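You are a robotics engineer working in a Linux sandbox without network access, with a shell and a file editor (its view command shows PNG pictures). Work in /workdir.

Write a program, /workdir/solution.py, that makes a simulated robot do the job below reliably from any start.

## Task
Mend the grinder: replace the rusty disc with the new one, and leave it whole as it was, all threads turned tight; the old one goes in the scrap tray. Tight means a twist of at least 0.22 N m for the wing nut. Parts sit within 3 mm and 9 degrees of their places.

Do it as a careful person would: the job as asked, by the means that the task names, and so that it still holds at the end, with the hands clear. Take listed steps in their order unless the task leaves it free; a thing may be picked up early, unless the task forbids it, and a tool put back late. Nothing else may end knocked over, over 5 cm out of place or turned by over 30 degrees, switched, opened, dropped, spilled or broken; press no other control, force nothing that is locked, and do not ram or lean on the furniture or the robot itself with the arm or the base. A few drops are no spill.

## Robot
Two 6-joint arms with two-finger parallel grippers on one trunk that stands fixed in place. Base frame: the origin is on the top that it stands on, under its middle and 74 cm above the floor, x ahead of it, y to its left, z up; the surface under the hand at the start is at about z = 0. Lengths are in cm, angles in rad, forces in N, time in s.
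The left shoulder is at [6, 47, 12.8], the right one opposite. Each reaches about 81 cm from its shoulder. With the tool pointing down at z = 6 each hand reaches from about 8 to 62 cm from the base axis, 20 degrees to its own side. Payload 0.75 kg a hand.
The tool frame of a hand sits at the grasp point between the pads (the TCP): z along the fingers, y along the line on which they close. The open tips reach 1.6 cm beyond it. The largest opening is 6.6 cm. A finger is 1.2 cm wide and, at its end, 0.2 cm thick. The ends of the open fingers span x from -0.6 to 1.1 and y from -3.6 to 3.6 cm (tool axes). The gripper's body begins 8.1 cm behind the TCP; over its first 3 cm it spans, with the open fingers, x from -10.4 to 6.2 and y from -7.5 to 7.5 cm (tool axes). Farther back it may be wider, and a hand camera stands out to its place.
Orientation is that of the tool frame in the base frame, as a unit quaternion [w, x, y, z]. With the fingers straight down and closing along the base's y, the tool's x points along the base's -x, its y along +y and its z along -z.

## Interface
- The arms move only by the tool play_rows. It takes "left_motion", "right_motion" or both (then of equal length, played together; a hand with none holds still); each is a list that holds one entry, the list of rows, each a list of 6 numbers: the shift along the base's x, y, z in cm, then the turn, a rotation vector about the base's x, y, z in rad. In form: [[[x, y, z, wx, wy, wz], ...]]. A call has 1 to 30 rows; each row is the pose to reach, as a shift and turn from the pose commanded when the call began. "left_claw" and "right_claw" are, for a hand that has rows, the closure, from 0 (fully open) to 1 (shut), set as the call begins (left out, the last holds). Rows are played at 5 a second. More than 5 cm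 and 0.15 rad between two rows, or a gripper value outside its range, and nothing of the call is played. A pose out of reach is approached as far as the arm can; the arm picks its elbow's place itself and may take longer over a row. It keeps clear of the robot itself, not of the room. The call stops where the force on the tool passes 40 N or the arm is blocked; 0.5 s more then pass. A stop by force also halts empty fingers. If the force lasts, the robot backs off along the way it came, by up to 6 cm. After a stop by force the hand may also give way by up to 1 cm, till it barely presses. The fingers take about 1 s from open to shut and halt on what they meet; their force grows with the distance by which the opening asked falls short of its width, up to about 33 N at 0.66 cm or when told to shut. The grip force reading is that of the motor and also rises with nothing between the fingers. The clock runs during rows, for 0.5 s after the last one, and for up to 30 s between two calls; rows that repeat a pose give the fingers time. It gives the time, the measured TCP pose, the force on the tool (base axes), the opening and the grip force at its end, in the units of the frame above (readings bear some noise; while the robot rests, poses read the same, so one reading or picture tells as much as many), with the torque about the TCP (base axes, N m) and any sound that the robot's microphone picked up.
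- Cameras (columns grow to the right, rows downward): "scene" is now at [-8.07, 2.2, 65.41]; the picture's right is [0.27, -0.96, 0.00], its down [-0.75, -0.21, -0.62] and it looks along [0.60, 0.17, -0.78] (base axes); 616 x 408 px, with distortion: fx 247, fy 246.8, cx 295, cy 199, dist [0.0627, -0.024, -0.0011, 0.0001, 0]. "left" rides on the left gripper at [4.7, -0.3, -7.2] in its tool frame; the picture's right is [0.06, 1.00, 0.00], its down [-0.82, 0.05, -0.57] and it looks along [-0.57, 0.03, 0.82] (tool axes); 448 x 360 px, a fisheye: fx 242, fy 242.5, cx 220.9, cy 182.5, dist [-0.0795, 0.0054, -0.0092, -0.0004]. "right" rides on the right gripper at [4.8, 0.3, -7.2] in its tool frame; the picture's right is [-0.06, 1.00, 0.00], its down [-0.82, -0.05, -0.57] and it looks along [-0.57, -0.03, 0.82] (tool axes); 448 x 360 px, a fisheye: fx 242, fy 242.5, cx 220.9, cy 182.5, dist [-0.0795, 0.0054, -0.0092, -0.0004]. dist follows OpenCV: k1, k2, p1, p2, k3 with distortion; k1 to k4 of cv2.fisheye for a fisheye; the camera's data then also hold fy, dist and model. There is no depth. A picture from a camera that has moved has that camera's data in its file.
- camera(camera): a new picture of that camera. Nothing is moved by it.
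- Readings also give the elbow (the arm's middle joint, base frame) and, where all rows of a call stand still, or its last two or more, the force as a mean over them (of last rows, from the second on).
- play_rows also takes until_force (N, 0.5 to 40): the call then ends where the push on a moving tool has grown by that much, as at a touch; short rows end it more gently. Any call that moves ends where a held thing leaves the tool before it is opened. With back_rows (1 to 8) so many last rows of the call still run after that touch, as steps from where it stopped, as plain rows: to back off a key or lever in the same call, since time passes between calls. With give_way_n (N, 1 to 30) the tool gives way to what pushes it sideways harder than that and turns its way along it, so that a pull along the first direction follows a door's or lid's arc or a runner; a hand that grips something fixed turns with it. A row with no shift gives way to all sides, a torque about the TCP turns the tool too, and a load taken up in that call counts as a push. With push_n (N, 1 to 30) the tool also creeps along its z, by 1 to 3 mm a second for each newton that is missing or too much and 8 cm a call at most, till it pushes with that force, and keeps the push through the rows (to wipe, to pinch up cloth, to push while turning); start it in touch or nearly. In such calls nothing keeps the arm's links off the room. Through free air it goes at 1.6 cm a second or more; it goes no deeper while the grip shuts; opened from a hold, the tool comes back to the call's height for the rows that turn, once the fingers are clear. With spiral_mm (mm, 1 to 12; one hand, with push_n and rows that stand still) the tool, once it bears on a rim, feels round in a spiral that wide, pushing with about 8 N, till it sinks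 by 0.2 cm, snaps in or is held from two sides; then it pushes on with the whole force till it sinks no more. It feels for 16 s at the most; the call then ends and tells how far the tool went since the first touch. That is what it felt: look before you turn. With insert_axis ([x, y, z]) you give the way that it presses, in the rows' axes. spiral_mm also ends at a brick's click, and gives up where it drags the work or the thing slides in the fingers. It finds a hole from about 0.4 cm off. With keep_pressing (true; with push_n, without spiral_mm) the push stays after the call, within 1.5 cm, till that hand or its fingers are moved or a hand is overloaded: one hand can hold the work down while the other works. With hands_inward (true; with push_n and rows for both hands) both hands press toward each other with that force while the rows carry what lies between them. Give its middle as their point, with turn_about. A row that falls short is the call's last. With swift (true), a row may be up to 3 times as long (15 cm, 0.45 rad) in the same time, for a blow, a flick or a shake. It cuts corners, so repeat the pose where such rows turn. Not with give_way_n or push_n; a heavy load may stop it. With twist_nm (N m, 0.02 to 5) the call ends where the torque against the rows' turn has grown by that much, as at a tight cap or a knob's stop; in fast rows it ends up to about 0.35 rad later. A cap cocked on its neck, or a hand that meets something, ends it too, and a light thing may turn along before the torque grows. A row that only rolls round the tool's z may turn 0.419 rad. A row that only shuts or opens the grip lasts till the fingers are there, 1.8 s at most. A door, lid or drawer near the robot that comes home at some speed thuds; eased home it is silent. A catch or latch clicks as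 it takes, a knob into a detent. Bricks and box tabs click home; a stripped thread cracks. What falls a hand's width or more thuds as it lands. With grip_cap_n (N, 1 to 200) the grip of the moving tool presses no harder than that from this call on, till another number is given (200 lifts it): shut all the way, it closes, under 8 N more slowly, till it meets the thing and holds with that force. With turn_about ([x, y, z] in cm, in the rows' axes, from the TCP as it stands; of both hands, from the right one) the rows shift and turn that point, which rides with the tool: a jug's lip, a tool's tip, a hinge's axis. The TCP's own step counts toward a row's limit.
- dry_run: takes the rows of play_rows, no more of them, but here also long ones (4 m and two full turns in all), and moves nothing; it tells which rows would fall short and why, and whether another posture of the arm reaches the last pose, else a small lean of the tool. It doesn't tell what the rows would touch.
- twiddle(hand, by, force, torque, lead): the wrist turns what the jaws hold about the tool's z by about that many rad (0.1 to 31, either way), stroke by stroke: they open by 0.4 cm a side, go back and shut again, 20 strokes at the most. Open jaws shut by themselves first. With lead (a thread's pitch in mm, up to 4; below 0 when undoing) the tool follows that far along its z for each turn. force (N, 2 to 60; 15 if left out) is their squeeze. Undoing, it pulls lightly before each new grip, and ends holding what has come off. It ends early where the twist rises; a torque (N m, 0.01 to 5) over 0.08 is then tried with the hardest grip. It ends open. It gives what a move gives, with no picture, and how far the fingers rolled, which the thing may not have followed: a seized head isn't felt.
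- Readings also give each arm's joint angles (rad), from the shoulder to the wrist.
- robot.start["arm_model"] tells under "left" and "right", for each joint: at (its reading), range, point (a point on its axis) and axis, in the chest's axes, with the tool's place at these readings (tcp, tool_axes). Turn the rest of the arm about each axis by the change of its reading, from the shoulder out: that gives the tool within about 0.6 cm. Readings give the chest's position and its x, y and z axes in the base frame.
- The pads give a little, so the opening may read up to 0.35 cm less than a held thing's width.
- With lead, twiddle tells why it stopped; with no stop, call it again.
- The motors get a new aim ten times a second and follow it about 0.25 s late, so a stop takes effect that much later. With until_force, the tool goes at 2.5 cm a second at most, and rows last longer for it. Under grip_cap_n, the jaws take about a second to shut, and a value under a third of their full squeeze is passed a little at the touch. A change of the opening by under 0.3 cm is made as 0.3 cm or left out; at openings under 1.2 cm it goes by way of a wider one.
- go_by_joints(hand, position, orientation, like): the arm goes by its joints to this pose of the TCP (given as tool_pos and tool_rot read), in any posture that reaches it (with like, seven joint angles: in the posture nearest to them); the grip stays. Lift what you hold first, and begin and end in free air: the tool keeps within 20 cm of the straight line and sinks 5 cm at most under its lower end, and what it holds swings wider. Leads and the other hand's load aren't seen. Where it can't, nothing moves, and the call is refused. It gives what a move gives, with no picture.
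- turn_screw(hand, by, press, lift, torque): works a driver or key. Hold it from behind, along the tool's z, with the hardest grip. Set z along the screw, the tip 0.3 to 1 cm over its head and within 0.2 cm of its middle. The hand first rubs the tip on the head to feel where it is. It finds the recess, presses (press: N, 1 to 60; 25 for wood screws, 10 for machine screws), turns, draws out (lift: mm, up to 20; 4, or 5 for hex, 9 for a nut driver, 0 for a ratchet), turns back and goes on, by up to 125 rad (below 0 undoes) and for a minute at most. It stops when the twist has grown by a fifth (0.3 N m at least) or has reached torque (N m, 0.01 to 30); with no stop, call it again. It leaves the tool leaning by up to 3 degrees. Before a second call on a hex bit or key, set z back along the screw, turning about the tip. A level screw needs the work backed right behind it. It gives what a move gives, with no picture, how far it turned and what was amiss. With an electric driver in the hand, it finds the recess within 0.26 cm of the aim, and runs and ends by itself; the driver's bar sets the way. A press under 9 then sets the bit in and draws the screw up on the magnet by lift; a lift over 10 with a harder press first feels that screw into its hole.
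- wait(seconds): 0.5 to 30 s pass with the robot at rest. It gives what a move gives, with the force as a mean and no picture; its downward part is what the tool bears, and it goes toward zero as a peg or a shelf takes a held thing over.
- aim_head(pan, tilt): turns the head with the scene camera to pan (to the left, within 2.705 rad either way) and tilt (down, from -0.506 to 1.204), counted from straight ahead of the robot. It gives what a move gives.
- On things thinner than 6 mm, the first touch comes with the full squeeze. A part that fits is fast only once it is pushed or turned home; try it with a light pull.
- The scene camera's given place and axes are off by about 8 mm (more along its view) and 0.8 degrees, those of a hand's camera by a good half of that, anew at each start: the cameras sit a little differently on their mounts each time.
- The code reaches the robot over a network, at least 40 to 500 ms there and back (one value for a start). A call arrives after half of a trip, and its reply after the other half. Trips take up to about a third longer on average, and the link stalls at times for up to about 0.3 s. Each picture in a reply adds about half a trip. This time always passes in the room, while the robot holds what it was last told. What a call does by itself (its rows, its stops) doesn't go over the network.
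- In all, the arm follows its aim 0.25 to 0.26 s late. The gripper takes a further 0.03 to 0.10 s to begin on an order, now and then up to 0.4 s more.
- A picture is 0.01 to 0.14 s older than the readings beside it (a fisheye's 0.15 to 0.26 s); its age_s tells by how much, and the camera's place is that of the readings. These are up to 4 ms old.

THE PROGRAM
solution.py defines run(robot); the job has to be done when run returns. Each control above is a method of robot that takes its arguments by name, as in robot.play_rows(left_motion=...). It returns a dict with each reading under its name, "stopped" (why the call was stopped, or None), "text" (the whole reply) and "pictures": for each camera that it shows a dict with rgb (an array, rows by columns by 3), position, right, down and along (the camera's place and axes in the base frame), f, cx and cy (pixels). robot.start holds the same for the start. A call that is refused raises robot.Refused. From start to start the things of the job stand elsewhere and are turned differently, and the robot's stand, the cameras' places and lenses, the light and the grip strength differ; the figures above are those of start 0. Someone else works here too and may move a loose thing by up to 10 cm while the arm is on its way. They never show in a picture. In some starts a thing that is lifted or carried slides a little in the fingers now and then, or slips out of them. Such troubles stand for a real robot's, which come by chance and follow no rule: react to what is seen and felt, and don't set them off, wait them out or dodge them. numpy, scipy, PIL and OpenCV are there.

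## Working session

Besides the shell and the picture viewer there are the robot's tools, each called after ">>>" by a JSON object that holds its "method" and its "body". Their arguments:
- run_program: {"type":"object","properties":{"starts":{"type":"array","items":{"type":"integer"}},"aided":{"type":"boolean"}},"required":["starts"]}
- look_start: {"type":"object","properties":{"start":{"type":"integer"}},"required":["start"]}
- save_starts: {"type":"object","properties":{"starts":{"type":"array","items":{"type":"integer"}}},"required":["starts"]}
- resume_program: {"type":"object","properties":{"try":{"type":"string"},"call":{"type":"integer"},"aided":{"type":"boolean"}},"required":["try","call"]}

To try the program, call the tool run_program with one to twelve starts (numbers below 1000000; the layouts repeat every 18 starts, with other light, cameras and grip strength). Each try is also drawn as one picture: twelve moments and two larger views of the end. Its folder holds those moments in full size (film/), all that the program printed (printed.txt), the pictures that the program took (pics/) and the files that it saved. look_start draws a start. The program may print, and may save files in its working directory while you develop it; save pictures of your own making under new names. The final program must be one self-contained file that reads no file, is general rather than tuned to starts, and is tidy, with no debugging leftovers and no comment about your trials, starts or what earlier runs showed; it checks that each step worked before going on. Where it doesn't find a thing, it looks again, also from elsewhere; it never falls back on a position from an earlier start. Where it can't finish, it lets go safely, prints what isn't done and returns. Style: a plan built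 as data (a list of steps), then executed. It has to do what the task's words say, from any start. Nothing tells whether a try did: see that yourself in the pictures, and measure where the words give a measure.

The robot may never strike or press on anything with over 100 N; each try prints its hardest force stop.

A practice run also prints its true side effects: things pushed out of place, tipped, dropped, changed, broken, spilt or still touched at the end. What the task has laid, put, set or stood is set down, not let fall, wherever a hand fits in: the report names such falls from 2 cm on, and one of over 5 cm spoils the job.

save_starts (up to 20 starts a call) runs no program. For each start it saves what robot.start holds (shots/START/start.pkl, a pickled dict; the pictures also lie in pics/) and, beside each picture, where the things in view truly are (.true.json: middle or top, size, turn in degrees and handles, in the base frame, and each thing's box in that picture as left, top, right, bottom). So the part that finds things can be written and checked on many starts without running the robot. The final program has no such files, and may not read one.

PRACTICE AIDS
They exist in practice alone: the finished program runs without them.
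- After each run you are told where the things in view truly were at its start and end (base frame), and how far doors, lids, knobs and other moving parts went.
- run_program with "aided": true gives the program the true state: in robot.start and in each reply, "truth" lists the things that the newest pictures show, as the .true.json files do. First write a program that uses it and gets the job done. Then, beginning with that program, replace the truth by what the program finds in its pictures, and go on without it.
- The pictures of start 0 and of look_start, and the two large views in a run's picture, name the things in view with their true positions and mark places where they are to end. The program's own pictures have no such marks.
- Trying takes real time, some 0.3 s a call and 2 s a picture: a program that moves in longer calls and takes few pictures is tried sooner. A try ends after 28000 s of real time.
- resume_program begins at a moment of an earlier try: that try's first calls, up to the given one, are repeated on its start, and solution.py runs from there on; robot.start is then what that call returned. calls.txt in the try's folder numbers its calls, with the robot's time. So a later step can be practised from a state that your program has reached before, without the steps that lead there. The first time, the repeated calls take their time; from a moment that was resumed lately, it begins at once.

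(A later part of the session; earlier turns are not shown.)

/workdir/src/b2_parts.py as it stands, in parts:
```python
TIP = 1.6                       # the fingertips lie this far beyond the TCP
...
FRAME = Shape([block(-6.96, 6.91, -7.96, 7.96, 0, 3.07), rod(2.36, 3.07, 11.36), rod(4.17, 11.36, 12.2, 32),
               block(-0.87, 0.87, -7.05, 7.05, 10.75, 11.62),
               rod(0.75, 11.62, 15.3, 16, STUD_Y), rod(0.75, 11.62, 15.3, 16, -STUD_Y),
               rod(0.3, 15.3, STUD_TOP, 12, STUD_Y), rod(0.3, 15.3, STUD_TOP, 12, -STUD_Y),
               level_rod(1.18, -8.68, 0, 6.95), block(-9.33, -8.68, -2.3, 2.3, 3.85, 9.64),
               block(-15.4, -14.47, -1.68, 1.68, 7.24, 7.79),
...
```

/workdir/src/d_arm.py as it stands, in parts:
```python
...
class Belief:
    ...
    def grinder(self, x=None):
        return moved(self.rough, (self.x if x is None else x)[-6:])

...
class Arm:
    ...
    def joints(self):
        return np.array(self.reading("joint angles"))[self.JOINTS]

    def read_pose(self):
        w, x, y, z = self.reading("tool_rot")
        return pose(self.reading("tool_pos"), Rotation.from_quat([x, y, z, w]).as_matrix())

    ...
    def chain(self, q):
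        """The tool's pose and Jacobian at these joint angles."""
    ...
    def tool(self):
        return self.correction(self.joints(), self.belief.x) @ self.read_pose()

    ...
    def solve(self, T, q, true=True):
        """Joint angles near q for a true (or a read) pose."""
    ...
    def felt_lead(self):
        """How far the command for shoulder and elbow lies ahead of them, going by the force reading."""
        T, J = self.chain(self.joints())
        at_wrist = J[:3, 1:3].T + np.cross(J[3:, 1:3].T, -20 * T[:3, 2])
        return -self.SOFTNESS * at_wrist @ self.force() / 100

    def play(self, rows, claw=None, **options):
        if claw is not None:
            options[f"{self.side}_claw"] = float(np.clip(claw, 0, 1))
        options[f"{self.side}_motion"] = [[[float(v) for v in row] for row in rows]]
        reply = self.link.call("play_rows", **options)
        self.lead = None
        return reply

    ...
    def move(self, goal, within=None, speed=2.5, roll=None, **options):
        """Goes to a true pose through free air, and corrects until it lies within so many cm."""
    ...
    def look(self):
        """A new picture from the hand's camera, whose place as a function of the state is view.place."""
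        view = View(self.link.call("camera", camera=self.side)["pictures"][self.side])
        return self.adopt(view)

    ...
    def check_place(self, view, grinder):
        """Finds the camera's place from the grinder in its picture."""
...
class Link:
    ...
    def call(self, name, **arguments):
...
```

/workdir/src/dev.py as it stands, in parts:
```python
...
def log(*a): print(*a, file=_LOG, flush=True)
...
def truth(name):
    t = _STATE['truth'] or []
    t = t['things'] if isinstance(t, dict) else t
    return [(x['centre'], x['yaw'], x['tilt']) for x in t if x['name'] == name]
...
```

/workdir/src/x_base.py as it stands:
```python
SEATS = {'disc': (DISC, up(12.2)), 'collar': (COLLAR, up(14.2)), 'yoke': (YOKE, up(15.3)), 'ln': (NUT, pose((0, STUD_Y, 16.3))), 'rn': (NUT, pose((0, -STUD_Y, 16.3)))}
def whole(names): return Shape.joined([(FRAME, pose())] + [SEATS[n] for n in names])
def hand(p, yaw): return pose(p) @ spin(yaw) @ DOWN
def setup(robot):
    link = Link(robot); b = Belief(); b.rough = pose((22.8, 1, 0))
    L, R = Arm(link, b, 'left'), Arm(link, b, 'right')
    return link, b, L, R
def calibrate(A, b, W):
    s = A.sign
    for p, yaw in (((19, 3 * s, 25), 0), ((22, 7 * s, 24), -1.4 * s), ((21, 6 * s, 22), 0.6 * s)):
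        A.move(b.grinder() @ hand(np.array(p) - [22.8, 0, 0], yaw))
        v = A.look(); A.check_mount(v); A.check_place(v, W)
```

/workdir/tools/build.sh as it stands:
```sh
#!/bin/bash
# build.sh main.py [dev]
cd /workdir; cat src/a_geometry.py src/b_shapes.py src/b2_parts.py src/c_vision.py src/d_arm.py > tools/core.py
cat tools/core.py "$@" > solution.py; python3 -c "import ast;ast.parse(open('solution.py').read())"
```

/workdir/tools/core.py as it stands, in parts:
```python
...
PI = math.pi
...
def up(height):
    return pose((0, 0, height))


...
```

```bash
cd /workdir && cat src/c_vision.py
```

```text
# ---------------------------------------------------------------- fitting shapes to pictures

class View:
    """A picture with its lens; T is where the camera is taken to be."""

    def __init__(self, picture):
        self.rgb = np.asarray(picture["rgb"])
        self.T = pose(picture["position"], orthonormal([picture[k] for k in ("right", "down", "along")]))
        self.focal = np.array([picture["f"], picture.get("fy", picture["f"])])
        self.centre = np.array([picture["cx"], picture["cy"]])
        self.dist = np.array(picture["dist"], float)
        self.fisheye = picture["model"] == "fisheye"
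        height, width = self.rgb.shape[:2]
        self.size = np.array([width, height])
        self.pixels = np.stack(np.meshgrid(np.arange(width), np.arange(height)), -1)
        self.valid = np.zeros((height, width), bool)
        self.valid[2:-2, 2:-2] = True
        if self.fisheye:
            self.valid &= np.linalg.norm((self.pixels - self.centre) / self.focal, axis=2) < 0.93
        image = self.rgb.astype(np.float32)
        self.image = cv2.GaussianBlur(image * float(0.6 / np.percentile(image[self.valid], 85)), (0, 0), 0.6)
        self.hiding = []
        self._edge_maps = None

    def project(self, X):
        k = self.dist
        if self.fisheye:
            r = np.hypot(X[..., 0], X[..., 1]) + 1e-12
            t = np.arctan2(r, X[..., 2])
            s = np.minimum(t * t, 1.7)
            m = X[..., :2] * (t * (1 + s * (k[0] + s * (k[1] + s * (k[2] + s * k[3])))) / r)[..., None]
        else:
            x, y = X[..., 0] / X[..., 2], X[..., 1] / X[..., 2]
            r2 = x * x + y * y
            s = np.minimum(r2, 2.5)
            g = 1 + s * (k[0] + s * (k[1] + s * k[4]))
            m = np.stack([x * g + 2 * k[2] * x * y + k[3] * (r2 + 2 * x * x),
                          y * g + 2 * k[3] * x * y + k[2] * (r2 + 2 * y * y)], -1)
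        return m * self.focal + self.centre

    def index(self, uv):
        i = np.clip(np.round(uv), 0, self.size - 1).astype(int)
        return i[..., 1], i[..., 0]

    def shows(self, X):
        """Which points (camera frame) lie in the picture, unhidden."""
        shown = self.valid[self.index(self.project(X))] & (X[:, 2] > 0.3 * np.linalg.norm(X, axis=1))
        for shape, T in self.hiding:
            back = inv(T)
            shown[shown] = ~shape.hides(back[:3, 3], apply(back, X[shown]), 0.1)
        return shown

    def outline(self, shape, T, spacing):
        """Points of the shape's visible edges, their pixels and their normals in the picture."""
        points, tangents = shape.outline(inv(T)[:3, 3], spacing)
        X = apply(T, points)
        uv = self.project(X)
        along = unit(self.project(X + 0.01 * tangents @ T[:3, :3].T) - uv)
        shown = self.shows(X)
        return points[shown], uv[shown], (along[:, ::-1] * [1, -1])[shown]

    def edges_across(self, uv, normals, reach):
        """Offsets and strengths of the four clearest edges along each normal."""
        offsets = np.arange(-reach - 1, reach + 1.01, 0.5)
        profile = 0
        for side in (-1.2, 0, 1.2):
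            at = uv + side * normals[:, ::-1] * [1, -1]
            grid = (at[:, None] + normals[:, None] * offsets[:, None]).astype(np.float32)
            profile = profile + cv2.remap(self.image, grid, None, cv2.INTER_CUBIC,
                                          borderMode=cv2.BORDER_REPLICATE) / 3
        slope = np.linalg.norm(profile[:, 2:] - profile[:, :-2], axis=2)
        a, b, c = slope[:, :-2], slope[:, 1:-1], slope[:, 2:]
        peaks = np.where((b >= a) & (b > c), b, 0)
        where = offsets[2:-2] + 0.25 * (a - c) / np.minimum(a - 2 * b + c, -1e-6)
        best = np.argsort(-peaks, 1)[:, :4]
        power = np.take_along_axis(peaks, best, 1) ** 2
        return np.where(power > 0, np.take_along_axis(where, best, 1), 0), power / (power + EDGE ** 2)

    def edge_maps(self):
        """Edge strength for each of twelve directions, coarsely and finely blurred."""
        if self._edge_maps is None:
            gx, gy = (cv2.Sobel(self.image, cv2.CV_32F, *d) / 8 for d in ((1, 0), (0, 1)))
            xx, xy, yy = (gx * gx).sum(2), (gx * gy).sum(2), (gy * gy).sum(2)
            power = xx + yy + 1e-9
            maps = []
            for a in np.arange(12) * PI / 12:
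                c, s = math.cos(a), math.sin(a)
                share = (c * c * xx + 2 * c * s * xy + s * s * yy) / power
                maps.append((share ** 4 * power / (power + EDGE ** 2) * self.valid).astype(np.float32))
            self._edge_maps = [np.stack([cv2.GaussianBlur(cv2.dilate(m, disk(grow)), (0, 0), blur) for m in maps])
                               for grow, blur in ((5, 2.5), (3, 1.2))]
        return self._edge_maps


def disk(size):
    return cv2.getStructuringElement(cv2.MORPH_ELLIPSE, (size, size))


class Fit:
    """A pose in the camera frame, its covariance, and the share of the outline found in the picture."""

    def __init__(self, T, cov, score=0.0, count=0, strain=0.0):
        self.T, self.cov, self.score, self.count, self.strain = T, cov, score, count, strain

    def merit(self):
        return self.score * self.count / (self.count + 15) - 0.003 * self.strain


def edge_rates(view, T, points, normals):
    X = apply(T, points)
    uv = view.project(X)
    g = np.stack([np.sum((view.project(X + 0.01 * T[:3, k]) - uv) * normals, 1) * 100 for k in range(3)], 1)
    return np.c_[g, np.cross(points, g)]


def refine(view, shape, T, guess, cov, spacing=0.01, reaches=(5, 3, 2)):
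    """Draws the shape's outline from T onto the nearest edges, held to the guess by cov."""
    stiffness = np.linalg.inv(cov)
    for reach in reaches:
        points, uv, normals = view.outline(shape, T, spacing)
        if len(points) < 12:
            return Fit(T, cov)
        offsets, strength = view.edges_across(uv, normals, reach)
        J, pull, step = edge_rates(view, T, points, normals), step_between(guess, T), np.zeros(6)
        for width in np.geomspace(max(reach / 2, 0.7), max(reach / 6, 0.5), 6):
            w = strength * np.exp(-0.5 * ((offsets - (J @ step)[:, None]) / width) ** 2)
            total = w.sum(1) + 1e-9
            weight = total / (total + 0.25) / (1 + width * width)
            H = J.T @ (J * weight[:, None]) + stiffness
            step = np.linalg.solve(H, J.T @ (weight * (w * offsets).sum(1) / total) - stiffness @ pull)
        T = moved(T, step)
    found = (strength * np.exp(-0.5 * ((offsets - (J @ step)[:, None]) / 0.7) ** 2)).max(1)
    pull = step_between(guess, T)
    return Fit(T, np.linalg.inv(H), found.mean(), len(points), pull @ stiffness @ pull)


def search(view, shape, guess, cov, spacing=0.01, tries=2500, finalists=4):
    """The best pose of the shape within cov of the guess, by a random search and refinement."""
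    points, _, normals = view.outline(shape, guess, spacing)
    if len(points) < 12:
        return Fit(guess, cov)
    rng = np.random.default_rng(0)
    pick = rng.permutation(len(points))[:200]
    points, normals = points[pick], normals[pick]
    bins = np.round(np.arctan2(normals[:, 1], normals[:, 0]) / PI * 12).astype(int) % 12
    root = np.linalg.cholesky(cov)
    J = edge_rates(view, guess, points, normals) @ root
    metric = J.T @ J / len(points)

    def scores(Z, maps):
        steps = Z @ root.T
        X = apply(guess, points @ rot(steps[:, 3:]).transpose(0, 2, 1) + steps[:, None, :3])
        return maps[(bins, *view.index(view.project(X)))].mean(1) - 0.002 * np.sum(Z * Z, 1)

    coarse, fine = view.edge_maps()
    Z = rng.normal(size=(tries, 6))
    Z = np.vstack([np.zeros(6), Z[np.argsort(-scores(Z, coarse))[:31]]])
    for maps, pixels in ((coarse, 5), (coarse, 3), (coarse, 2.5), (fine, 2), (fine, 1.5), (fine, 1)):
        jitter = np.linalg.cholesky(np.linalg.inv(6 * metric / pixels ** 2 + 4 * np.eye(6)))
        brood = Z[:, None] + rng.normal(size=(len(Z), 20, 6)) @ jitter.T
        brood[:, 0] = Z
        score = scores(brood.reshape(-1, 6), maps).reshape(len(Z), -1)
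        Z = brood[np.arange(len(Z)), score.argmax(1)]
    chosen = []
    for z in Z[np.argsort(-score.max(1))]:
        if len(chosen) < finalists and all((z - y) @ metric @ (z - y) > 1 for y in chosen):
            chosen.append(z)
    return max((refine(view, shape, moved(guess, root @ z), guess, cov, spacing) for z in chosen), key=Fit.merit)
```

```bash
cd /workdir && cat src/d_arm.py
```

```text
# ---------------------------------------------------------------- the arms and their calibration

class Trouble(Exception):
    """A step did not work."""


class Belief:
    """Kalman filter over what the readings leave out, and over the grinder's pose.

    Each arm has six joint offsets, the sag of two joints, its camera's place on the mount and a
    small local error that is forgotten as the arm moves on."""

    ARM = [0.012] * 3 + [0.045] * 3 + [1e-4] * 2 + [0.45, 0.45, 0.9] + [0.008] * 3 + [0.06] * 3 + [0.002] * 3
    GRINDER = [1.5, 1.5, 0.1, 0.002, 0.002, 0.06]

    def __init__(self):
        self.P = spread(*self.ARM, *self.ARM, *self.GRINDER)
        self.x = np.zeros(len(self.P))
        self.rough = pose()

    def grinder(self, x=None):
        return moved(self.rough, (self.x if x is None else x)[-6:])

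    def predict(self, model):
        """A pose that depends on the state, its derivative and its covariance."""
        T = model(self.x)
        J = np.stack([step_between(T, model(self.x + e)) * 1e6 for e in np.eye(len(self.x)) * 1e-6], 1)
        return T, J, J @ self.P @ J.T

    def update(self, model, fit):
        """Takes in a measured pose unless it contradicts what is known."""
        noise = 2 * fit.cov
        start = self.x.copy()
        for _ in range(2):
            T, J, cov = self.predict(model)
            surprise = step_between(T, fit.T) + J @ (self.x - start)
            weight = np.linalg.inv(cov + noise)
            if surprise @ weight @ surprise > 60:
                self.x = start
                return False
            gain = self.P @ J.T @ weight
            self.x = start + gain @ surprise
        self.P -= gain @ (cov + noise) @ gain.T
        return True

    def forget(self, first, share):
        local = slice(first + 14, first + 20)
        self.x[local] *= share
        self.P[local] *= share
        self.P[:, local] *= share
        self.P[local, local] += (1 - share * share) * spread(*self.ARM[14:])


class Arm:
    """One arm. Poses are true ones: the readings corrected by the belief."""

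    JOINTS = [0, 1, 3, 4, 5, 6]
    SOFTNESS = 0.0145           # rad that shoulder and elbow yield to 1 N m

    def __init__(self, link, belief, side):
        self.link, self.belief, self.side = link, belief, side
        self.sign = 1 if side == "left" else -1
        self.first = 0 if side == "left" else len(Belief.ARM)
        model, chest = link.last["arm_model"][side], np.array(link.last["chest position"])
        self.zero, self.limits, axes, points = (np.array(model[k], float)[self.JOINTS]
                                                for k in ("at", "range", "axis", "point"))
        self.axes, self.points = unit(axes), points + chest
        self.rest = pose(model["tcp"] + chest, orthonormal(model["tool_axes"]))
        self.mount = inv(self.read_pose()) @ View(link.last["pictures"][side]).T
        self.friction = {1: np.array([0.010, 0.009]), -1: np.array([-0.014, -0.010])}
        self.lead = None
        self.seen_at = self.joints()

    def reading(self, name):
        return self.link.last[f"{self.side}_{name}"]

    def joints(self):
        return np.array(self.reading("joint angles"))[self.JOINTS]

    def read_pose(self):
        w, x, y, z = self.reading("tool_rot")
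        return pose(self.reading("tool_pos"), Rotation.from_quat([x, y, z, w]).as_matrix())

    def force(self):
        return np.array(self.link.last.get(f"{self.side}_mean force", self.reading("contact_force")))

    def chain(self, q):
        """The tool's pose and Jacobian at these joint angles."""
        T, axes, points = pose(), [], []
        for axis, point, R in zip(self.axes, self.points, rot(self.axes * (q - self.zero)[:, None])):
            axes.append(T[:3, :3] @ axis)
            points.append(apply(T, point))
            T = T @ pose(point - R @ point, R)
        T = T @ self.rest
        return T, np.vstack([np.cross(axes, T[:3, 3] - points).T, np.transpose(axes)])

    def correction(self, q, x):
        """Takes the pose read at joint angles q to the true one."""
        x = x[self.first:]
        read, J = self.chain(q)
        true = self.chain(q + x[:6] - np.r_[0, x[6:8] * J[2, 1:3], 0, 0, 0])[0]
        return shifted(true, x[14:20]) @ inv(read)

    def tool(self):
        return self.correction(self.joints(), self.belief.x) @ self.read_pose()

    def camera_mount(self, x=None):
        return moved(self.mount, (self.belief.x if x is None else x)[self.first + 8:self.first + 14])

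    def solve(self, T, q, true=True):
        """Joint angles near q for a true (or a read) pose."""
        q = q.copy()
        for _ in range(40):
            now, J = self.chain(q)
            miss = gap(self.correction(q, self.belief.x) @ now if true else now, T)
            if norm(miss * [1, 1, 1, 30, 30, 30]) < 0.003:
                return q
            change = np.linalg.solve(J.T @ J + 1e-4 * np.eye(6), J.T @ miss)
            q += change / max(1, np.abs(change).max() / 0.3)
        return None

    def posture(self, goal, roll=None):
        """Joint angles for a true pose, with the wrist's roll near the given one; None if out of reach."""
        q = self.joints()
        roll = q[5] if roll is None else roll
        q[5] += step_between(self.tool(), pose(R=goal[:3, :3]))[5] * (self.axes[5] @ self.rest[:3, 2])
        q = self.solve(goal, q)
        if q is None:
            return None
        q[5] = roll + wrap(q[5] - roll)
        if abs(q[5]) > PI:
            q[5] = wrap(q[5])
        return q if self.allows(q) else None

    def allows(self, q):
        return q is not None and np.all((q > self.limits[:, 0] + 0.03) & (q < self.limits[:, 1] - 0.03))

    def felt_lead(self):
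        """How far the command for shoulder and elbow lies ahead of them, going by the force reading."""
        T, J = self.chain(self.joints())
        at_wrist = J[:3, 1:3].T + np.cross(J[3:, 1:3].T, -20 * T[:3, 2])
        return -self.SOFTNESS * at_wrist @ self.force() / 100

    def play(self, rows, claw=None, **options):
        if claw is not None:
            options[f"{self.side}_claw"] = float(np.clip(claw, 0, 1))
        options[f"{self.side}_motion"] = [[[float(v) for v in row] for row in rows]]
        reply = self.link.call("play_rows", **options)
        self.lead = None
        return reply

    def glide(self, goal, speed=2.5, roll=None, **options):
        """One straight move, with the command led ahead by the friction of shoulder and elbow."""
        end = self.posture(goal, roll)
        if end is None:
            raise Trouble(f"the {self.side} hand cannot reach {np.round(goal[:3, 3], 1)}")
        while True:
            read = self.read_pose()
            start = self.solve(read, self.joints(), true=False)
            lead = self.felt_lead() if self.lead is None else self.lead
            shift = self.chain(end)[0][:3, 3] - read[:3, 3]
            count = math.ceil(max(norm(shift) / speed, norm((end - start)[[0, 3, 4, 5]]) / 0.11, 1))
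            path, leads = [start], []
            for t in np.arange(1, min(count, 24) + 1) / count:
                between = start + (end - start) * t
                q = self.solve(pose(read[:3, 3] + shift * t, self.chain(between)[0][:3, :3]), between, true=False)
                path.append(q if self.allows(q) else between)
                way = (path[-1] - path[-2])[1:3]
                going = np.abs(way) * count > 0.0012
                leads.append(np.where(way > 0, self.friction[1], self.friction[-1]) * going)
            leads += [leads[-1]] * 2 + [np.zeros(2)] * 2
            path += [path[-1]] * 4
            origin = self.chain(start + np.r_[0, lead, 0, 0, 0])[0]
            rows = [gap(origin, self.chain(q + np.r_[0, s, 0, 0, 0])[0]) for q, s in zip(path[1:], leads)]
            reply = self.play(rows, **options)
            if reply["stopped"]:
                return reply
            if np.abs(end - start).max() < 0.15:
                self.lead = (path[-1] - self.solve(self.read_pose(), self.joints(), true=False))[1:3]
                for k in np.flatnonzero(going):
                    level = self.friction[1 if way[k] > 0 else -1]
                    level[k] = np.sign(way[k]) * np.clip(np.sign(way[k]) * (level[k] + 0.6 * self.lead[k]), 0.003, 0.022)
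            if count <= 24:
                return reply

    def move(self, goal, within=None, speed=2.5, roll=None, **options):
        """Goes to a true pose through free air, and corrects until it lies within so many cm."""
        for _ in range(1 if within is None else 9):
            if self.glide(goal, speed, roll, **options)["stopped"]:
                raise Trouble(f"the {self.side} arm was stopped: {self.link.last['stopped']}")
            miss = gap(self.tool(), goal)
            if within is None or norm(miss * [1, 1, 0.5, 6, 6, 6]) < within:
                break

    def grip(self, opening, cap=200, rows=1):
        """Opens the jaws to so many cm, or shuts them with a capped force; gives the opening."""
        lead = self.lead
        self.play([np.zeros(6)] * rows, claw=1 - opening / FULL_OPENING, grip_cap_n=cap)
        self.lead = lead
        return self.reading("opening")

    def look(self):
        """A new picture from the hand's camera, whose place as a function of the state is view.place."""
        view = View(self.link.call("camera", camera=self.side)["pictures"][self.side])
        return self.adopt(view)

    def adopt(self, view):
        q, read = self.joints(), view.T @ inv(self.mount)
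        self.belief.forget(self.first, math.exp(-norm((q - self.seen_at) * [4, 4, 4, 2, 2, 0.5]) - 0.03))
        self.seen_at = q
        view.place = lambda x: self.correction(q, x) @ read @ self.camera_mount(x)
        view.T = view.place(self.belief.x)
        view.finger_marks, covers = fingers(max(self.reading("opening"), 0))
        view.hiding = [(covers, inv(self.camera_mount()))]
        return view

    def check_mount(self, view):
        """Finds the camera's place on the hand from the empty fingers in its picture."""
        def model(x):
            return inv(self.camera_mount(x))
        guess, _, cov = self.belief.predict(model)
        covers, view.hiding = view.hiding[0][0], []
        fit = search(view, view.finger_marks, guess, 2 * cov + spread(*[0.05] * 3, *[0.004] * 3))
        fit.cov = fit.cov + spread(*[0.02] * 3, *[0.002] * 3)
        done = fit.score > 0.45 and self.belief.update(model, fit)
        view.T, view.hiding = view.place(self.belief.x), [(covers, model(self.belief.x))]
        return done

    def check_place(self, view, grinder):
        """Finds the camera's place from the grinder in its picture."""
        def model(x):
            return inv(view.place(x)) @ self.belief.grinder(x)
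        guess, _, cov = self.belief.predict(model)
        fit = search(view, grinder, guess, 3 * cov, 0.012)
        done = fit.score > 0.38 and fit.count > 100 and self.belief.update(model, fit)
        view.T = view.place(self.belief.x)
        return done


FULL_OPENING = 6.6


class Link:
    """The robot, with its newest readings."""

    def __init__(self, robot):
        self.robot, self.last = robot, robot.start

    def call(self, name, **arguments):
        try:
            reply = getattr(self.robot, name)(**arguments)
        except self.robot.Refused as refusal:
            raise Trouble(f"{name} was refused: {refusal}") from refusal
        if "time_s" in reply:
            self.last = reply
        return reply
```

```bash
cd /workdir && cat src/x_base.py src/x1.py src/dev.py; cat tools/mont.py tools/zoom.py tools/geo.py
```

```text
SEATS = {'disc': (DISC, up(12.2)), 'collar': (COLLAR, up(14.2)), 'yoke': (YOKE, up(15.3)), 'ln': (NUT, pose((0, STUD_Y, 16.3))), 'rn': (NUT, pose((0, -STUD_Y, 16.3)))}
def whole(names): return Shape.joined([(FRAME, pose())] + [SEATS[n] for n in names])
def hand(p, yaw): return pose(p) @ spin(yaw) @ DOWN
def setup(robot):
    link = Link(robot); b = Belief(); b.rough = pose((22.8, 1, 0))
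    L, R = Arm(link, b, 'left'), Arm(link, b, 'right')
    return link, b, L, R
def calibrate(A, b, W):
    s = A.sign
    for p, yaw in (((19, 3 * s, 25), 0), ((22, 7 * s, 24), -1.4 * s), ((21, 6 * s, 22), 0.6 * s)):
        A.move(b.grinder() @ hand(np.array(p) - [22.8, 0, 0], yaw))
        v = A.look(); A.check_mount(v); A.check_place(v, W)
def run(robot):
    link, b, L, R = setup(robot); W = whole(SEATS)
    L.move(hand((22, 28, 28), 0))
    calibrate(R, b, W)
    rng = np.random.default_rng(0)
    for c in ((22.8, -5.2, 21), (22.8, 1, 22)):
        for i in range(3):
            g = hand(np.array(c) + rng.normal(size=3) * [.5, .5, .1], 1.57)
            R.move(up(2) @ g); out = []
            for k in range(6):
                R.glide(g, 1); e = gap(R.tool(), g); out.append('%3.0f %3.0f %3.0f %2.0f' % (*(e[:3] * 100), np.degrees(norm(e[3:])) * 10))
            log('ERR', ' | '.join(out), f2(np.r_[R.friction[1], R.friction[-1]] * 1000))
        R.check_place(R.look(), W)
    N = b.grinder() @ SEATS['rn'][1]
    R.move(N @ hand((0, 0, 5), PI / 2), 0.1); R.check_place(R.look(), W)
    R.grip(3.5)
    g = N @ hand((0, 0, TIP + 0.15), PI / 2)
    R.move(up(1.5) @ g, 0.1, 1); R.check_place(R.look(), W)
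    R.move(g, 0.1, 0.5); R.look(); R.grip(0, 30, 3); R.look()
    log(truth('wing nut'))
    for k in range(6):
        R.play([np.r_[0, 0, 0, -R.read_pose()[:3, 2] * 0.05 * (i + 1)] for i in range(4)] + [np.r_[0, 0, 0, -R.read_pose()[:3, 2] * .2]] * 2)
        log(truth('wing nut'), R.joints())
    R.look(); log(truth('wing nut'))


# ================= development only =================
import pickle, time as _time, os
np.set_printoptions(precision=2, suppress=True, linewidth=220)
_LOG = open('log.txt', 'w'); _EV = []; _STATE = {'n': 0, 'pic': 0, 'truth': None}
def log(*a): print(*a, file=_LOG, flush=True)
def f2(v): return '[' + ' '.join('%.2f' % x for x in np.ravel(v)) + ']'
def fpose(T): return f2(T[:3, 3]) + ' lean %.1f hd %.0f' % (np.degrees(lean(T)) if T[2, 2] > 0 else 180 - np.degrees(lean(T)), np.degrees(heading(T)))
def truth(name):
    t = _STATE['truth'] or []
    t = t['things'] if isinstance(t, dict) else t
    return [(x['centre'], x['yaw'], x['tilt']) for x in t if x['name'] == name]
_call = Link.call
def _logged(self, name, **a):
    r = _call(self, name, **a); _STATE['n'] += 1
    if 'truth' in r: _STATE['truth'] = r['truth']
    if name == 'camera':
        _STATE['pic'] = _STATE['n']; _EV.append(dict(kind='pic', n=_STATE['n'], pic=r['pictures'][a['camera']], cam=a['camera'], truth=r.get('truth'), last={k: v for k, v in self.last.items() if k not in ('pictures', 'text', 'truth', 'arm_model')}))
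        log('#%d camera %s' % (_STATE['n'], a['camera']))
    else:
        side = 'left' if 'left_motion' in a or a.get('hand') == 'left' else 'right'
        opts = {k: (round(v, 2) if isinstance(v, float) else v) for k, v in a.items() if 'motion' not in k}
        rows = a.get(side + '_motion', [[[0] * 6]])[0]
        extra = {k: v for k, v in r.items() if k not in self.robot.start and 'mean force' not in k and 'allow' not in k and k != 'truth'}
        arm = _STATE.get(side)
        log('#%d t%.0f %s %s n%d %s %s ->' % (_STATE['n'], r.get('time_s', 0), name[:4], side[0], len(rows), f2(rows[-1]), opts or ''), fpose(arm.tool()) if arm else '',
            'F', f2(r.get(side + '_mean force', r[side + '_contact_force'])), 'Tz', r[side + '_ft_torque'][2], 'op', r[side + '_opening'], 'gf', r[side + '_finger_force'], r['stopped'] or '', extra or '')
    return r
Link.call = _logged
_ainit = Arm.__init__
def _arm_init(self, link, belief, side):
    _ainit(self, link, belief, side); _STATE[side] = self
Arm.__init__ = _arm_init
_search = search
def _name(shape): return next((k for k, v in globals().items() if v is shape), 'fingers' if not shape.solids else 'joined')
def search(view, shape, guess, cov, *a, **k):
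    f = _search(view, shape, guess, cov, *a, **k)
    log('   fit %s score %.2f n %d strain %.1f step %s sd %s' % (_name(shape), f.score, f.count, f.strain, f2(step_between(guess, f.T) * [1, 1, 1, 57, 57, 57]), f2(np.sqrt(np.diag(f.cov)) * [1, 1, 1, 57, 57, 57])), fpose(view.T @ f.T) if shape.solids else '')
    _EV.append(dict(kind='fit', n=_STATE['pic'], name=_name(shape), T=f.T, guess=guess, cov=cov, score=f.score, camT=view.T, shape=(shape.solids, shape.marks, shape.covers), hiding=[((s.solids, s.marks, s.covers), T) for s, T in view.hiding]))
    return f
_upd = Belief.update
def _update(self, model, fit):
    ok = _upd(self, model, fit)
    if not ok: log('   UPDATE REJECTED')
    return ok
Belief.update = _update
_run = run
def run(robot):
    _STATE['truth'] = robot.start.get('truth'); t = _time.process_time()
    for k, p in robot.start.get('pictures', {}).items(): _EV.append(dict(kind='pic', n=0, pic=p, cam=k))
    try: _run(robot)
    finally:
        log('cpu', _time.process_time() - t)
        if 'left' in _STATE:
            b = _STATE['left'].belief; log('belief', f2(b.x[:20] * np.r_[[57] * 6, 1e4, 1e4, 1, 1, 1, 57, 57, 57, 1, 1, 1, 57, 57, 57]), f2(b.x[20:40] * np.r_[[57] * 6, 1e4, 1e4, 1, 1, 1, 57, 57, 57, 1, 1, 1, 57, 57, 57]), fpose(b.grinder()))
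        pickle.dump(_EV, open('events.pkl', 'wb'))
import sys,cv2,numpy as np
def mont(files,out,cols=3,scale=1.0,crop=None):
    ims=[]
    for f in files:
        im=cv2.imread(f) if isinstance(f,str) else f
        if crop: im=im[crop[1]:crop[3],crop[0]:crop[2]]
        im=cv2.resize(im,None,fx=scale,fy=scale,interpolation=cv2.INTER_CUBIC)
        if isinstance(f,str): cv2.putText(im,f.split('/')[-1][:-4],(3,14),0,0.5,(0,255,255),1)
        ims.append(im)
    h=max(i.shape[0] for i in ims); w=max(i.shape[1] for i in ims)
    ims=[cv2.copyMakeBorder(i,0,h-i.shape[0],0,w-i.shape[1],0) for i in ims]
    cols=min(cols,len(ims))
    while len(ims)%cols: ims.append(np.zeros_like(ims[0]))
    cv2.imwrite(out,np.vstack([np.hstack(ims[i:i+cols]) for i in range(0,len(ims),cols)]))
if __name__=='__main__':
    out,cols,scale=sys.argv[1:4]; fs=sys.argv[4:]; crop=None
    if ',' in fs[0]: crop=list(map(int,fs[0].split(','))); fs=fs[1:]
    mont(fs,out,int(cols),float(scale),crop)
import cv2,numpy as np
def zoom(rgb,x0,y0,x1,y1,S=4,g=20,gam=0.75):
    im=(255*(rgb[y0:y1,x0:x1,::-1]/255.)**gam).astype(np.uint8)
    im=cv2.resize(im,None,fx=S,fy=S,interpolation=cv2.INTER_CUBIC)
    for x in range((x0//g+1)*g,x1,g):
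        X=int((x-x0+.5)*S); cv2.putText(im,str(x),(X-12,12),0,0.4,(0,255,255),1)
        for y in range((y0//g+1)*g,y1,g):
            Y=int((y-y0+.5)*S); cv2.drawMarker(im,(X,Y),(0,255,0),cv2.MARKER_CROSS,5)
    for y in range((y0//g+1)*g,y1,g): cv2.putText(im,str(y),(0,int((y-y0+.5)*S)+4),0,0.4,(0,255,255),1)
    return im
import numpy as np, cv2, json
from scipy.spatial.transform import Rotation as Rot
def loadpic(path):
    d=json.load(open(path[:-4]+'.json')); d['rgb']=cv2.imread(path)[...,::-1].copy(); return d
class Cam:
    def __init__(s,d):
        s.d=d; s.p=np.array(d['position'],float)
        R=np.array([d['right'],d['down'],d['along']],float).T
        u,_,v=np.linalg.svd(R); s.R=u@v
        s.f=np.array([d['f'],d['fy']]); s.c=np.array([d['cx'],d['cy']]); s.k=np.array(d['dist'],float); s.fish=d['model']=='fisheye'
    def projc(s,X):
        r=np.hypot(X[...,0],X[...,1])+1e-12; k=s.k
        if s.fish:
            t=np.arctan2(r,X[...,2]); t2=t*t
            td=t*(1+t2*(k[0]+t2*(k[1]+t2*(k[2]+t2*k[3]))))
            return X[...,:2]*(td/r)[...,None]*s.f+s.c
        x=X[...,0]/X[...,2]; y=X[...,1]/X[...,2]; r2=x*x+y*y
        g=1+r2*(k[0]+r2*(k[1]+r2*k[4]))
        return np.stack([x*g+2*k[2]*x*y+k[3]*(r2+2*x*x),y*g+k[2]*(r2+2*y*y)+2*k[3]*x*y],-1)*s.f+s.c
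    def proj(s,P): return s.projc((np.asarray(P,float)-s.p)@s.R)
    def rayc(s,uv):
        m=(np.asarray(uv,float)-s.c)/s.f; k=s.k
        if s.fish:
            td=np.linalg.norm(m,axis=-1)+1e-12; t=td.copy()
            for _ in range(12):
                t2=t*t; t=np.minimum(td/(1+t2*(k[0]+t2*(k[1]+t2*(k[2]+t2*k[3])))),1.3)
            return np.concatenate([m*(np.sin(t)/td)[...,None],np.cos(t)[...,None]],-1)
        x=m.copy()
        for _ in range(15):
            v=np.concatenate([x,np.ones_like(x[...,:1])],-1)
            x=x+0.8*(m-(s.projc(v)-s.c)/s.f)
        v=np.concatenate([x,np.ones_like(x[...,:1])],-1)
        return v/np.linalg.norm(v,axis=-1,keepdims=True)
    def ray(s,uv): return s.rayc(uv)@s.R.T
    def hit(s,uv,z):
        r=s.ray(uv); return s.p+r*((z-s.p[2])/r[...,2])[...,None]
def circ(c,r,n=40):
    a=np.linspace(0,2*np.pi,n); return np.array(c)+np.stack([r*np.cos(a),r*np.sin(a),0*a],1)
def poly(P,n=12):
    P=np.array(P,float); return np.vstack([np.linspace(P[i],P[(i+1)%len(P)],n) for i in range(len(P))])
def rect(c,a,b): return poly([np.array(c)+[sx*a/2,sy*b/2,0] for sx,sy in [(1,1),(1,-1),(-1,-1),(-1,1)]])
def draw(cam,img,curves,S=3,col=(0,255,0)):
    im=cv2.resize(img[...,::-1],None,fx=S,fy=S,interpolation=cv2.INTER_CUBIC)
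    for c in curves:
        uv=(cam.proj(c)+0.5)*S-0.5
        cv2.polylines(im,[np.round(uv*16).astype(np.int32)],False,col,1,cv2.LINE_AA,4)
    return im
```

```bash
cd /workdir && ls runs runs/007_start0 runs/007_start0/pics | head -60; tail -45 runs/007_start0/log.txt | cut -c1-260; cat tools/common.py
```

```text
runs:
002_start1
003_start0
004_start0
004_start1
005_start0
005_start1
006_start2
007_start0

runs/007_start0:
calls.txt
events.pkl
film
film.png
log.txt
pics
printed.txt
solution.py

runs/007_start0/pics:
000_left.json
000_left.png
000_right.json
000_right.png
000_scene.json
000_scene.png
004_right.json
004_right.png
007_right.json
007_right.png
010_right.json
010_right.png
039_right.json
039_right.png
068_right.json
068_right.png
081_right.json
081_right.png
088_right.json
088_right.png
090_right.json
090_right.png
093_right.json
093_right.png
101_right.json
101_right.png
#48 t97 play r n5 [0.01 0.05 -0.00 0.00 -0.00 0.00]  -> [22.52 0.78 21.80] lean 0.1 hd 90 F [-2.20 -5.90 -4.30] Tz 0.01 op 6.59 gf 0.1  
#49 t99 play r n5 [-0.10 -0.10 -0.00 -0.01 0.00 0.00]  -> [22.47 0.63 21.89] lean 0.2 hd 90 F [0.00 -2.40 0.30] Tz -0.01 op 6.59 gf 0.0  
#50 t101 play r n5 [-0.07 0.01 0.00 -0.00 0.00 -0.00]  -> [22.46 0.64 21.85] lean 0.4 hd 90 F [-2.00 -4.60 -2.30] Tz -0.01 op 6.59 gf 0.1  
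ERR -16 -18  61  4 |   6  -5  22  5 |  -4  -8  12  2 |  -9  -6  17  2 |  -4   9   8  2 |  -3   9  12  5 [11.04 4.46 -19.10 -5.75]
#51 camera right
   fit joined score 0.65 n 964 strain 0.3 step [0.03 -0.01 -0.01 -0.10 -0.03 -0.04] sd [0.01 0.02 0.01 0.06 0.04 0.04] [23.42 0.48 -0.02] lean 0.1 hd -0
#52 t104 play r n7 [0.91 -6.24 -0.72 0.01 -0.00 -0.02]  -> [23.26 -5.65 21.40] lean 0.3 hd 89 F [0.50 0.70 -0.50] Tz 0.02 op 6.59 gf 0.0  
#53 t105 play r n5 [0.10 -0.03 -0.48 -0.01 0.00 0.00]  -> [23.34 -5.66 20.81] lean 0.6 hd 89 F [0.40 1.50 0.20] Tz -0.01 op 6.59 gf 0.1  
#54 t107 play r n5 [0.03 -0.01 -0.00 -0.00 -0.00 0.00]  -> [23.37 -5.61 20.92] lean 0.4 hd 89 F [1.30 2.20 0.90] Tz 0.0 op 6.59 gf 0.1  
#55 t109 play r n5 [0.02 -0.01 0.00 0.00 0.00 0.00]  -> [23.36 -5.66 21.10] lean 0.1 hd 90 F [1.20 1.80 1.50] Tz -0.01 op 6.59 gf 0.0  
#56 t111 play r n5 [-0.02 -0.07 0.00 -0.00 0.00 -0.01]  -> [23.41 -5.71 21.07] lean 0.2 hd 90 F [1.40 2.80 1.30] Tz 0.01 op 6.59 gf 0.0  
#57 t112 play r n5 [-0.07 -0.02 0.00 -0.00 0.00 -0.00]  -> [23.35 -5.80 21.07] lean 0.5 hd 90 F [0.20 0.80 1.80] Tz 0.06 op 6.59 gf 0.1  
#58 t114 play r n5 [-0.01 0.07 -0.00 0.00 -0.00 -0.00]  -> [23.33 -5.77 21.14] lean 0.5 hd 90 F [-0.10 -1.20 -0.40] Tz -0.03 op 6.59 gf 0.0  
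#59 t116 play r n5 [0.04 0.11 -0.00 0.00 -0.00 -0.00]  -> [23.40 -5.62 21.13] lean 0.2 hd 90 F [-0.10 0.10 -0.10] Tz 0.0 op 6.59 gf 0.0  
#60 t118 play r n5 [-0.05 -0.12 0.00 -0.01 0.01 0.00]  -> [23.32 -5.68 21.13] lean 0.3 hd 90 F [-0.40 -1.60 -0.80] Tz 0.0 op 6.59 gf 0.1  
#61 camera right
   fit joined score 0.62 n 923 strain 0.2 step [-0.04 0.02 -0.01 0.07 0.02 0.02] sd [0.02 0.02 0.02 0.05 0.06 0.05] [23.36 0.53 -0.02] lean 0.1 hd -0
#62 t120 play r n1 [0.00 0.00 0.00 0.00 0.00 0.00] {'grip_cap_n': 200, 'right_claw': 0.47} -> [23.31 -5.70 21.09] lean 0.6 hd 89 F [-1.74 -3.40 -1.16] Tz 0.0 op 3.49 gf 0.0  
#63 t122 play r n6 [0.05 0.03 -1.71 0.01 -0.00 -0.00]  -> [23.33 -5.70 19.28] lean 0.4 hd 89 F [0.30 0.10 0.60] Tz 0.0 op 3.49 gf 0.1  
#64 t124 play r n5 [0.04 0.03 0.00 0.00 -0.00 0.00]  -> [23.35 -5.58 19.26] lean 0.1 hd 90 F [1.60 2.60 1.70] Tz -0.01 op 3.49 gf 0.0  
#65 t126 play r n5 [-0.02 -0.17 -0.00 -0.01 0.00 -0.00]  -> [23.42 -5.83 19.42] lean 0.6 hd 89 F [-0.20 -0.10 0.40] Tz -0.01 op 3.49 gf 0.1  
#66 t127 play r n5 [-0.04 0.19 0.00 0.01 -0.00 -0.00]  -> [23.38 -5.69 19.43] lean 0.2 hd 89 F [0.20 0.70 0.40] Tz 0.0 op 3.49 gf 0.1  
#67 camera right
   fit joined score 0.63 n 828 strain 0.8 step [0.02 0.06 0.03 0.04 -0.02 0.05] sd [0.02 0.01 0.01 0.05 0.06 0.05] [23.42 0.57 0.02] lean 0.1 hd -1
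#68 t130 play r n7 [0.03 0.10 -1.46 0.00 -0.00 -0.00]  -> [23.36 -5.70 17.97] lean 0.2 hd 90 F [-1.80 -1.80 -0.20] Tz 0.0 op 3.49 gf 0.1  
#69 camera right
#70 t132 play r n3 [0.00 0.00 0.00 0.00 0.00 0.00] {'grip_cap_n': 30, 'right_claw': 1.0} -> [23.33 -5.67 17.96] lean 0.1 hd 90 F [0.14 0.23 3.98] Tz 0.01 op 1.28 gf 32.5  
#71 camera right
[([22.8, 7.2, 17.3], -90.0, 0), ([22.8, -5.2, 17.3], -90.0, 0)]
#72 t135 play r n6 [0.00 0.00 0.00 0.01 -0.01 0.20]  -> [23.32 -5.67 17.95] lean 0.3 hd 101 F [-1.02 -1.82 3.01] Tz -0.02 op 1.28 gf 33.1  
[([22.8, 7.2, 17.3], -90.0, 0), ([22.8, -5.2, 17.3], -79.0, 0)] [ 1.17  0.3   1.31  0.06  1.51 -0.59]
#73 t137 play r n6 [0.00 0.00 0.00 0.01 -0.01 0.20]  -> [23.30 -5.67 17.96] lean 0.3 hd 112 F [-1.13 -1.91 3.24] Tz -0.07 op 1.28 gf 33.3  
[([22.8, 7.2, 17.3], -90.0, 0), ([22.8, -5.2, 17.3], -68.0, 0)] [ 1.17  0.3   1.31  0.06  1.51 -0.8 ]
#74 t139 play r n6 [0.00 0.00 0.00 0.01 -0.01 0.20]  -> [23.29 -5.68 17.96] lean 0.5 hd 124 F [-0.90 -2.49 3.38] Tz -0.03 op 1.28 gf 32.9  
[([22.8, 7.2, 17.3], -90.0, 0), ([22.8, -5.2, 17.3], -56.0, 0)] [ 1.17  0.3   1.31  0.06  1.52 -1.  ]
#75 t141 play r n6 [0.00 0.00 0.00 0.01 -0.01 0.20]  -> [23.28 -5.69 17.97] lean 0.7 hd 135 F [-1.36 -2.15 3.47] Tz -0.01 op 1.28 gf 32.8  
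[([22.8, 7.2, 17.3], -90.0, 0), ([22.8, -5.2, 17.3], -45.0, 0)] [ 1.17  0.3   1.31  0.07  1.52 -1.2 ]
#76 t143 play r n6 [0.00 0.00 0.00 0.01 -0.01 0.20]  -> [23.28 -5.68 17.97] lean 0.8 hd 147 F [-1.20 -1.98 3.57] Tz -0.03 op 1.28 gf 33.4  
[([22.8, 7.2, 17.3], -90.0, 0), ([22.8, -5.2, 17.3], -33.0, 0)] [ 1.17  0.3   1.31  0.07  1.52 -1.4 ]
#77 t145 play r n6 [0.00 0.00 0.00 0.01 -0.01 0.20]  -> [23.28 -5.70 17.98] lean 1.0 hd 158 F [-1.94 -4.36 0.98] Tz -0.03 op 1.28 gf 32.8  
[([22.8, 7.2, 17.3], -90.0, 0), ([22.8, -5.2, 17.3], -22.0, 0)] [ 1.16  0.3   1.31  0.07  1.52 -1.6 ]
#78 camera right
[([22.8, 7.2, 17.3], -90.0, 0), ([22.8, -5.2, 17.3], -22.0, 0)]
cpu 2.79210123
belief [0.00 0.00 0.00 0.00 0.00 0.00 0.00 0.00 0.00 0.00 0.00 0.00 0.00 0.00 0.00 0.00 0.00 0.00 0.00 0.00] [0.15 0.32 -0.03 -3.03 0.12 0.57 0.09 0.02 -0.37 0.20 0.74 -0.02 -0.29 0.35 0.00 -0.02 -0.00 -0.02 0.00 -0.01] [23.40 0.51 -0.02] lean 0.0 hd -1
import numpy as np, cv2, json, pickle, time
from scipy.spatial.transform import Rotation as Rot
def quat2R(q): return Rot.from_quat([q[1],q[2],q[3],q[0]]).as_matrix()
def R2quat(R):
    q=Rot.from_matrix(R).as_quat(); return [float(q[3]),float(q[0]),float(q[1]),float(q[2])]
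DOWN=np.array([[-1,0,0],[0,1,0],[0,0,-1.]])
def Rz(a): return Rot.from_rotvec([0,0,a]).as_matrix()
def Ry(a): return Rot.from_rotvec([0,a,0]).as_matrix()
def Rx(a): return Rot.from_rotvec([a,0,0]).as_matrix()
class Arm:
    def __init__(s,robot,side):
        s.r=robot; s.side=side
        s.p=np.array(robot.start[side+'_tool_pos']); s.R=quat2R(robot.start[side+'_tool_rot'])
        s.last=robot.start
    def go(s,p=None,R=None,claw=None,step=3.0,rs=0.12,hold=1,**kw):
        p=s.p if p is None else np.array(p,float); R=s.R if R is None else R
        while True:
            d=p-s.p; w=Rot.from_matrix(R@s.R.T).as_rotvec()
            n=max(1,int(np.ceil(max(np.linalg.norm(d)/step,np.linalg.norm(w)/rs))))
            m=min(n,30-hold)
            rows=[list(map(float,np.r_[d*(i+1)/n,w*(i+1)/n])) for i in range(m)]
            rows+= [rows[-1]]*hold if m==n else []
            a={s.side+'_motion':[rows]}
            if claw is not None: a[s.side+'_claw']=claw
            o=s.r.play_rows(**a,**kw); s.last=o
            s.p=s.p+d*m/n; s.R=Rot.from_rotvec(w*m/n).as_matrix()@s.R
            if m==n or o['stopped']: break
        s.show(o); return o
    def show(s,o):
        h=s.side
        e=Rot.from_matrix(quat2R(o[h+'_tool_rot'])@s.R.T).as_rotvec()
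        print(h,'t',o['time_s'],'cmd',np.round(s.p,2),'pos',o[h+'_tool_pos'],'rerr',np.round(np.degrees(e),1),'F',o[h+'_contact_force'],'T',o[h+'_ft_torque'],'open',o[h+'_opening'],'gf',o[h+'_finger_force'],'stop',o['stopped'],'pics',list(o.get('pictures',{})))
```

View /workdir/start0/pics/000_scene.png

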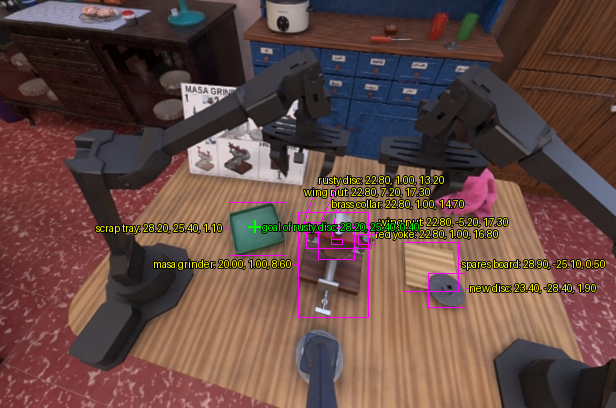

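```bash
cd /workdir && python3 - <<'EOF'
import re
s=open('src/d_arm.py').read()
s=s.replace('''    def grip(self, opening''','''    def commanded(self):
        """The pose that the motors are told to hold, in the readings' terms."""
        lead = self.felt_lead() if self.lead is None else self.lead
        return self.chain(self.solve(self.read_pose(), self.joints(), true=False) + np.r_[0, lead, 0, 0, 0])[0]

    def roll(self, angle, rise=0.0, step=0.35, **options):
        """Turns the wrist alone, anticlockwise from above."""
        axis = -self.commanded()[:3, 2]
        count = math.ceil(abs(angle) / step)
        return self.play([np.r_[axis * rise, axis * angle] * (k + 1) / count for k in range(count)], **options)

    def grip(self, opening''')
open('src/d_arm.py','w').write(s)
EOF
cat > src/x2.py <<'EOF'
def take_nut(A, b, W, key, yaw, rise=0, roll=None):
    N = b.grinder() @ SEATS[key][1]
    A.move(N @ hand((0, 0, 5), yaw), roll=roll); A.grip(4.6)
    g = N @ hand((0, 0, TIP + 0.15 + rise), yaw)
    A.move(up(1.5) @ g, 0.15, 1); A.check_place(A.look(), W)
    N = b.grinder() @ SEATS[key][1]
    g = N @ hand((0, 0, TIP + 0.15 + rise), yaw)
    A.move(g, 0.12, 0.5); A.grip(0, 30, 1)
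    return g
def run(robot):
    link, b, L, R = setup(robot); W = whole(SEATS)
    L.move(hand((22, 28, 28), 0))
    calibrate(R, b, W)
    g = take_nut(R, b, W, 'rn', -PI / 2 + PI, roll=1)
    log(truth('wing nut'), R.joints())
    R.grip(4.6); R.roll(-PI); R.grip(0, 30)
    for k in range(14):
        R.roll(PI, 0.06, 0.35 if k else 0.15)
        log('STROKE', k, truth('wing nut'), R.joints())
        z0 = R.tool()[2, 3]
        R.play([[0, 0, 0.4 * i, 0, 0, 0] for i in (1, 2, 3, 3)])
        log('  lifted', R.tool()[2, 3] - z0, truth('wing nut'), truth('masa grinder'))
        if R.tool()[2, 3] - z0 > 0.4: break
        R.play([[0, 0, -0.4 * i, 0, 0, 0] for i in (1, 2, 3, 3)])
        R.grip(4.6); R.roll(-PI); log(truth('wing nut'))
        R.grip(0, 30)
    R.look()
    R.move(up(3) @ R.tool()); R.look(); log(truth('wing nut'))
    R.move(hand((22, -28, 28), 0)); R.look()
    calibrate(L, b, FRAME)
    g = take_nut(L, b, W, 'ln', -PI / 2)
    for k in range(2):
        r = link.call('twiddle', hand='left', by=-3.0, lead=-1.25); log(r['text'][:400]); log(truth('wing nut'))
    L.look()
EOF
tools/build.sh src/x_base.py src/x2.py src/dev.py
```

```text
(no output)
```

>>> {"method": "run_program", "body": {"starts": [0], "aided": true}}

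```text
start 0: the program ran to its end; ended at 179 s after 41 calls; force stops 0; side effects: none; picture: runs/008_start0/film.png
truly, at the start (base frame, cm): new disc middle [23.4, -28.4, 1.9], turned 97.0 degrees; brass collar middle [22.8, 1.0, 14.7], turned -90.0 degrees; red yoke middle [22.8, 1.0, 16.8], turned -90.0 degrees; wing nut middle [22.8, 7.2, 17.3], turned -90.0 degrees; wing nut middle [22.8, -5.2, 17.3], turned -90.0 degrees; rusty disc middle [22.8, 1.0, 13.2], turned -90.0 degrees; mill scrap top [28.2, 25.4, 0.4], turned -57.0 degrees; masa grinder middle [20.0, 1.0, 8.6], turned -90.0 degrees; spares board middle [28.9, -25.1, 0.5], turned -88.0 degrees; scrap tray middle [28.2, 25.4, 1.1], turned -57.0 degrees
truly, at the end (base frame, cm): new disc middle [23.4, -28.4, 1.9], turned 97.0 degrees; brass collar middle [23.1, 0.8, 14.7], turned -81.0 degrees; red yoke middle [23.2, 0.9, 16.8], turned -81.0 degrees; wing nut middle [22.2, 7.0, 17.4], turned 174.0 degrees; wing nut middle [24.2, -5.2, 17.3], turned 10.0 degrees; rusty disc middle [23.2, 0.9, 13.2], turned -81.0 degrees; mill scrap top [28.2, 25.4, 0.4], turned -57.0 degrees; masa grinder middle [20.4, 0.5, 8.6], turned -81.0 degrees; scrap tray middle [28.2, 25.4, 1.1], turned -57.0 degrees; spares board middle [28.9, -25.1, 0.5], turned -88.0 degrees
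```

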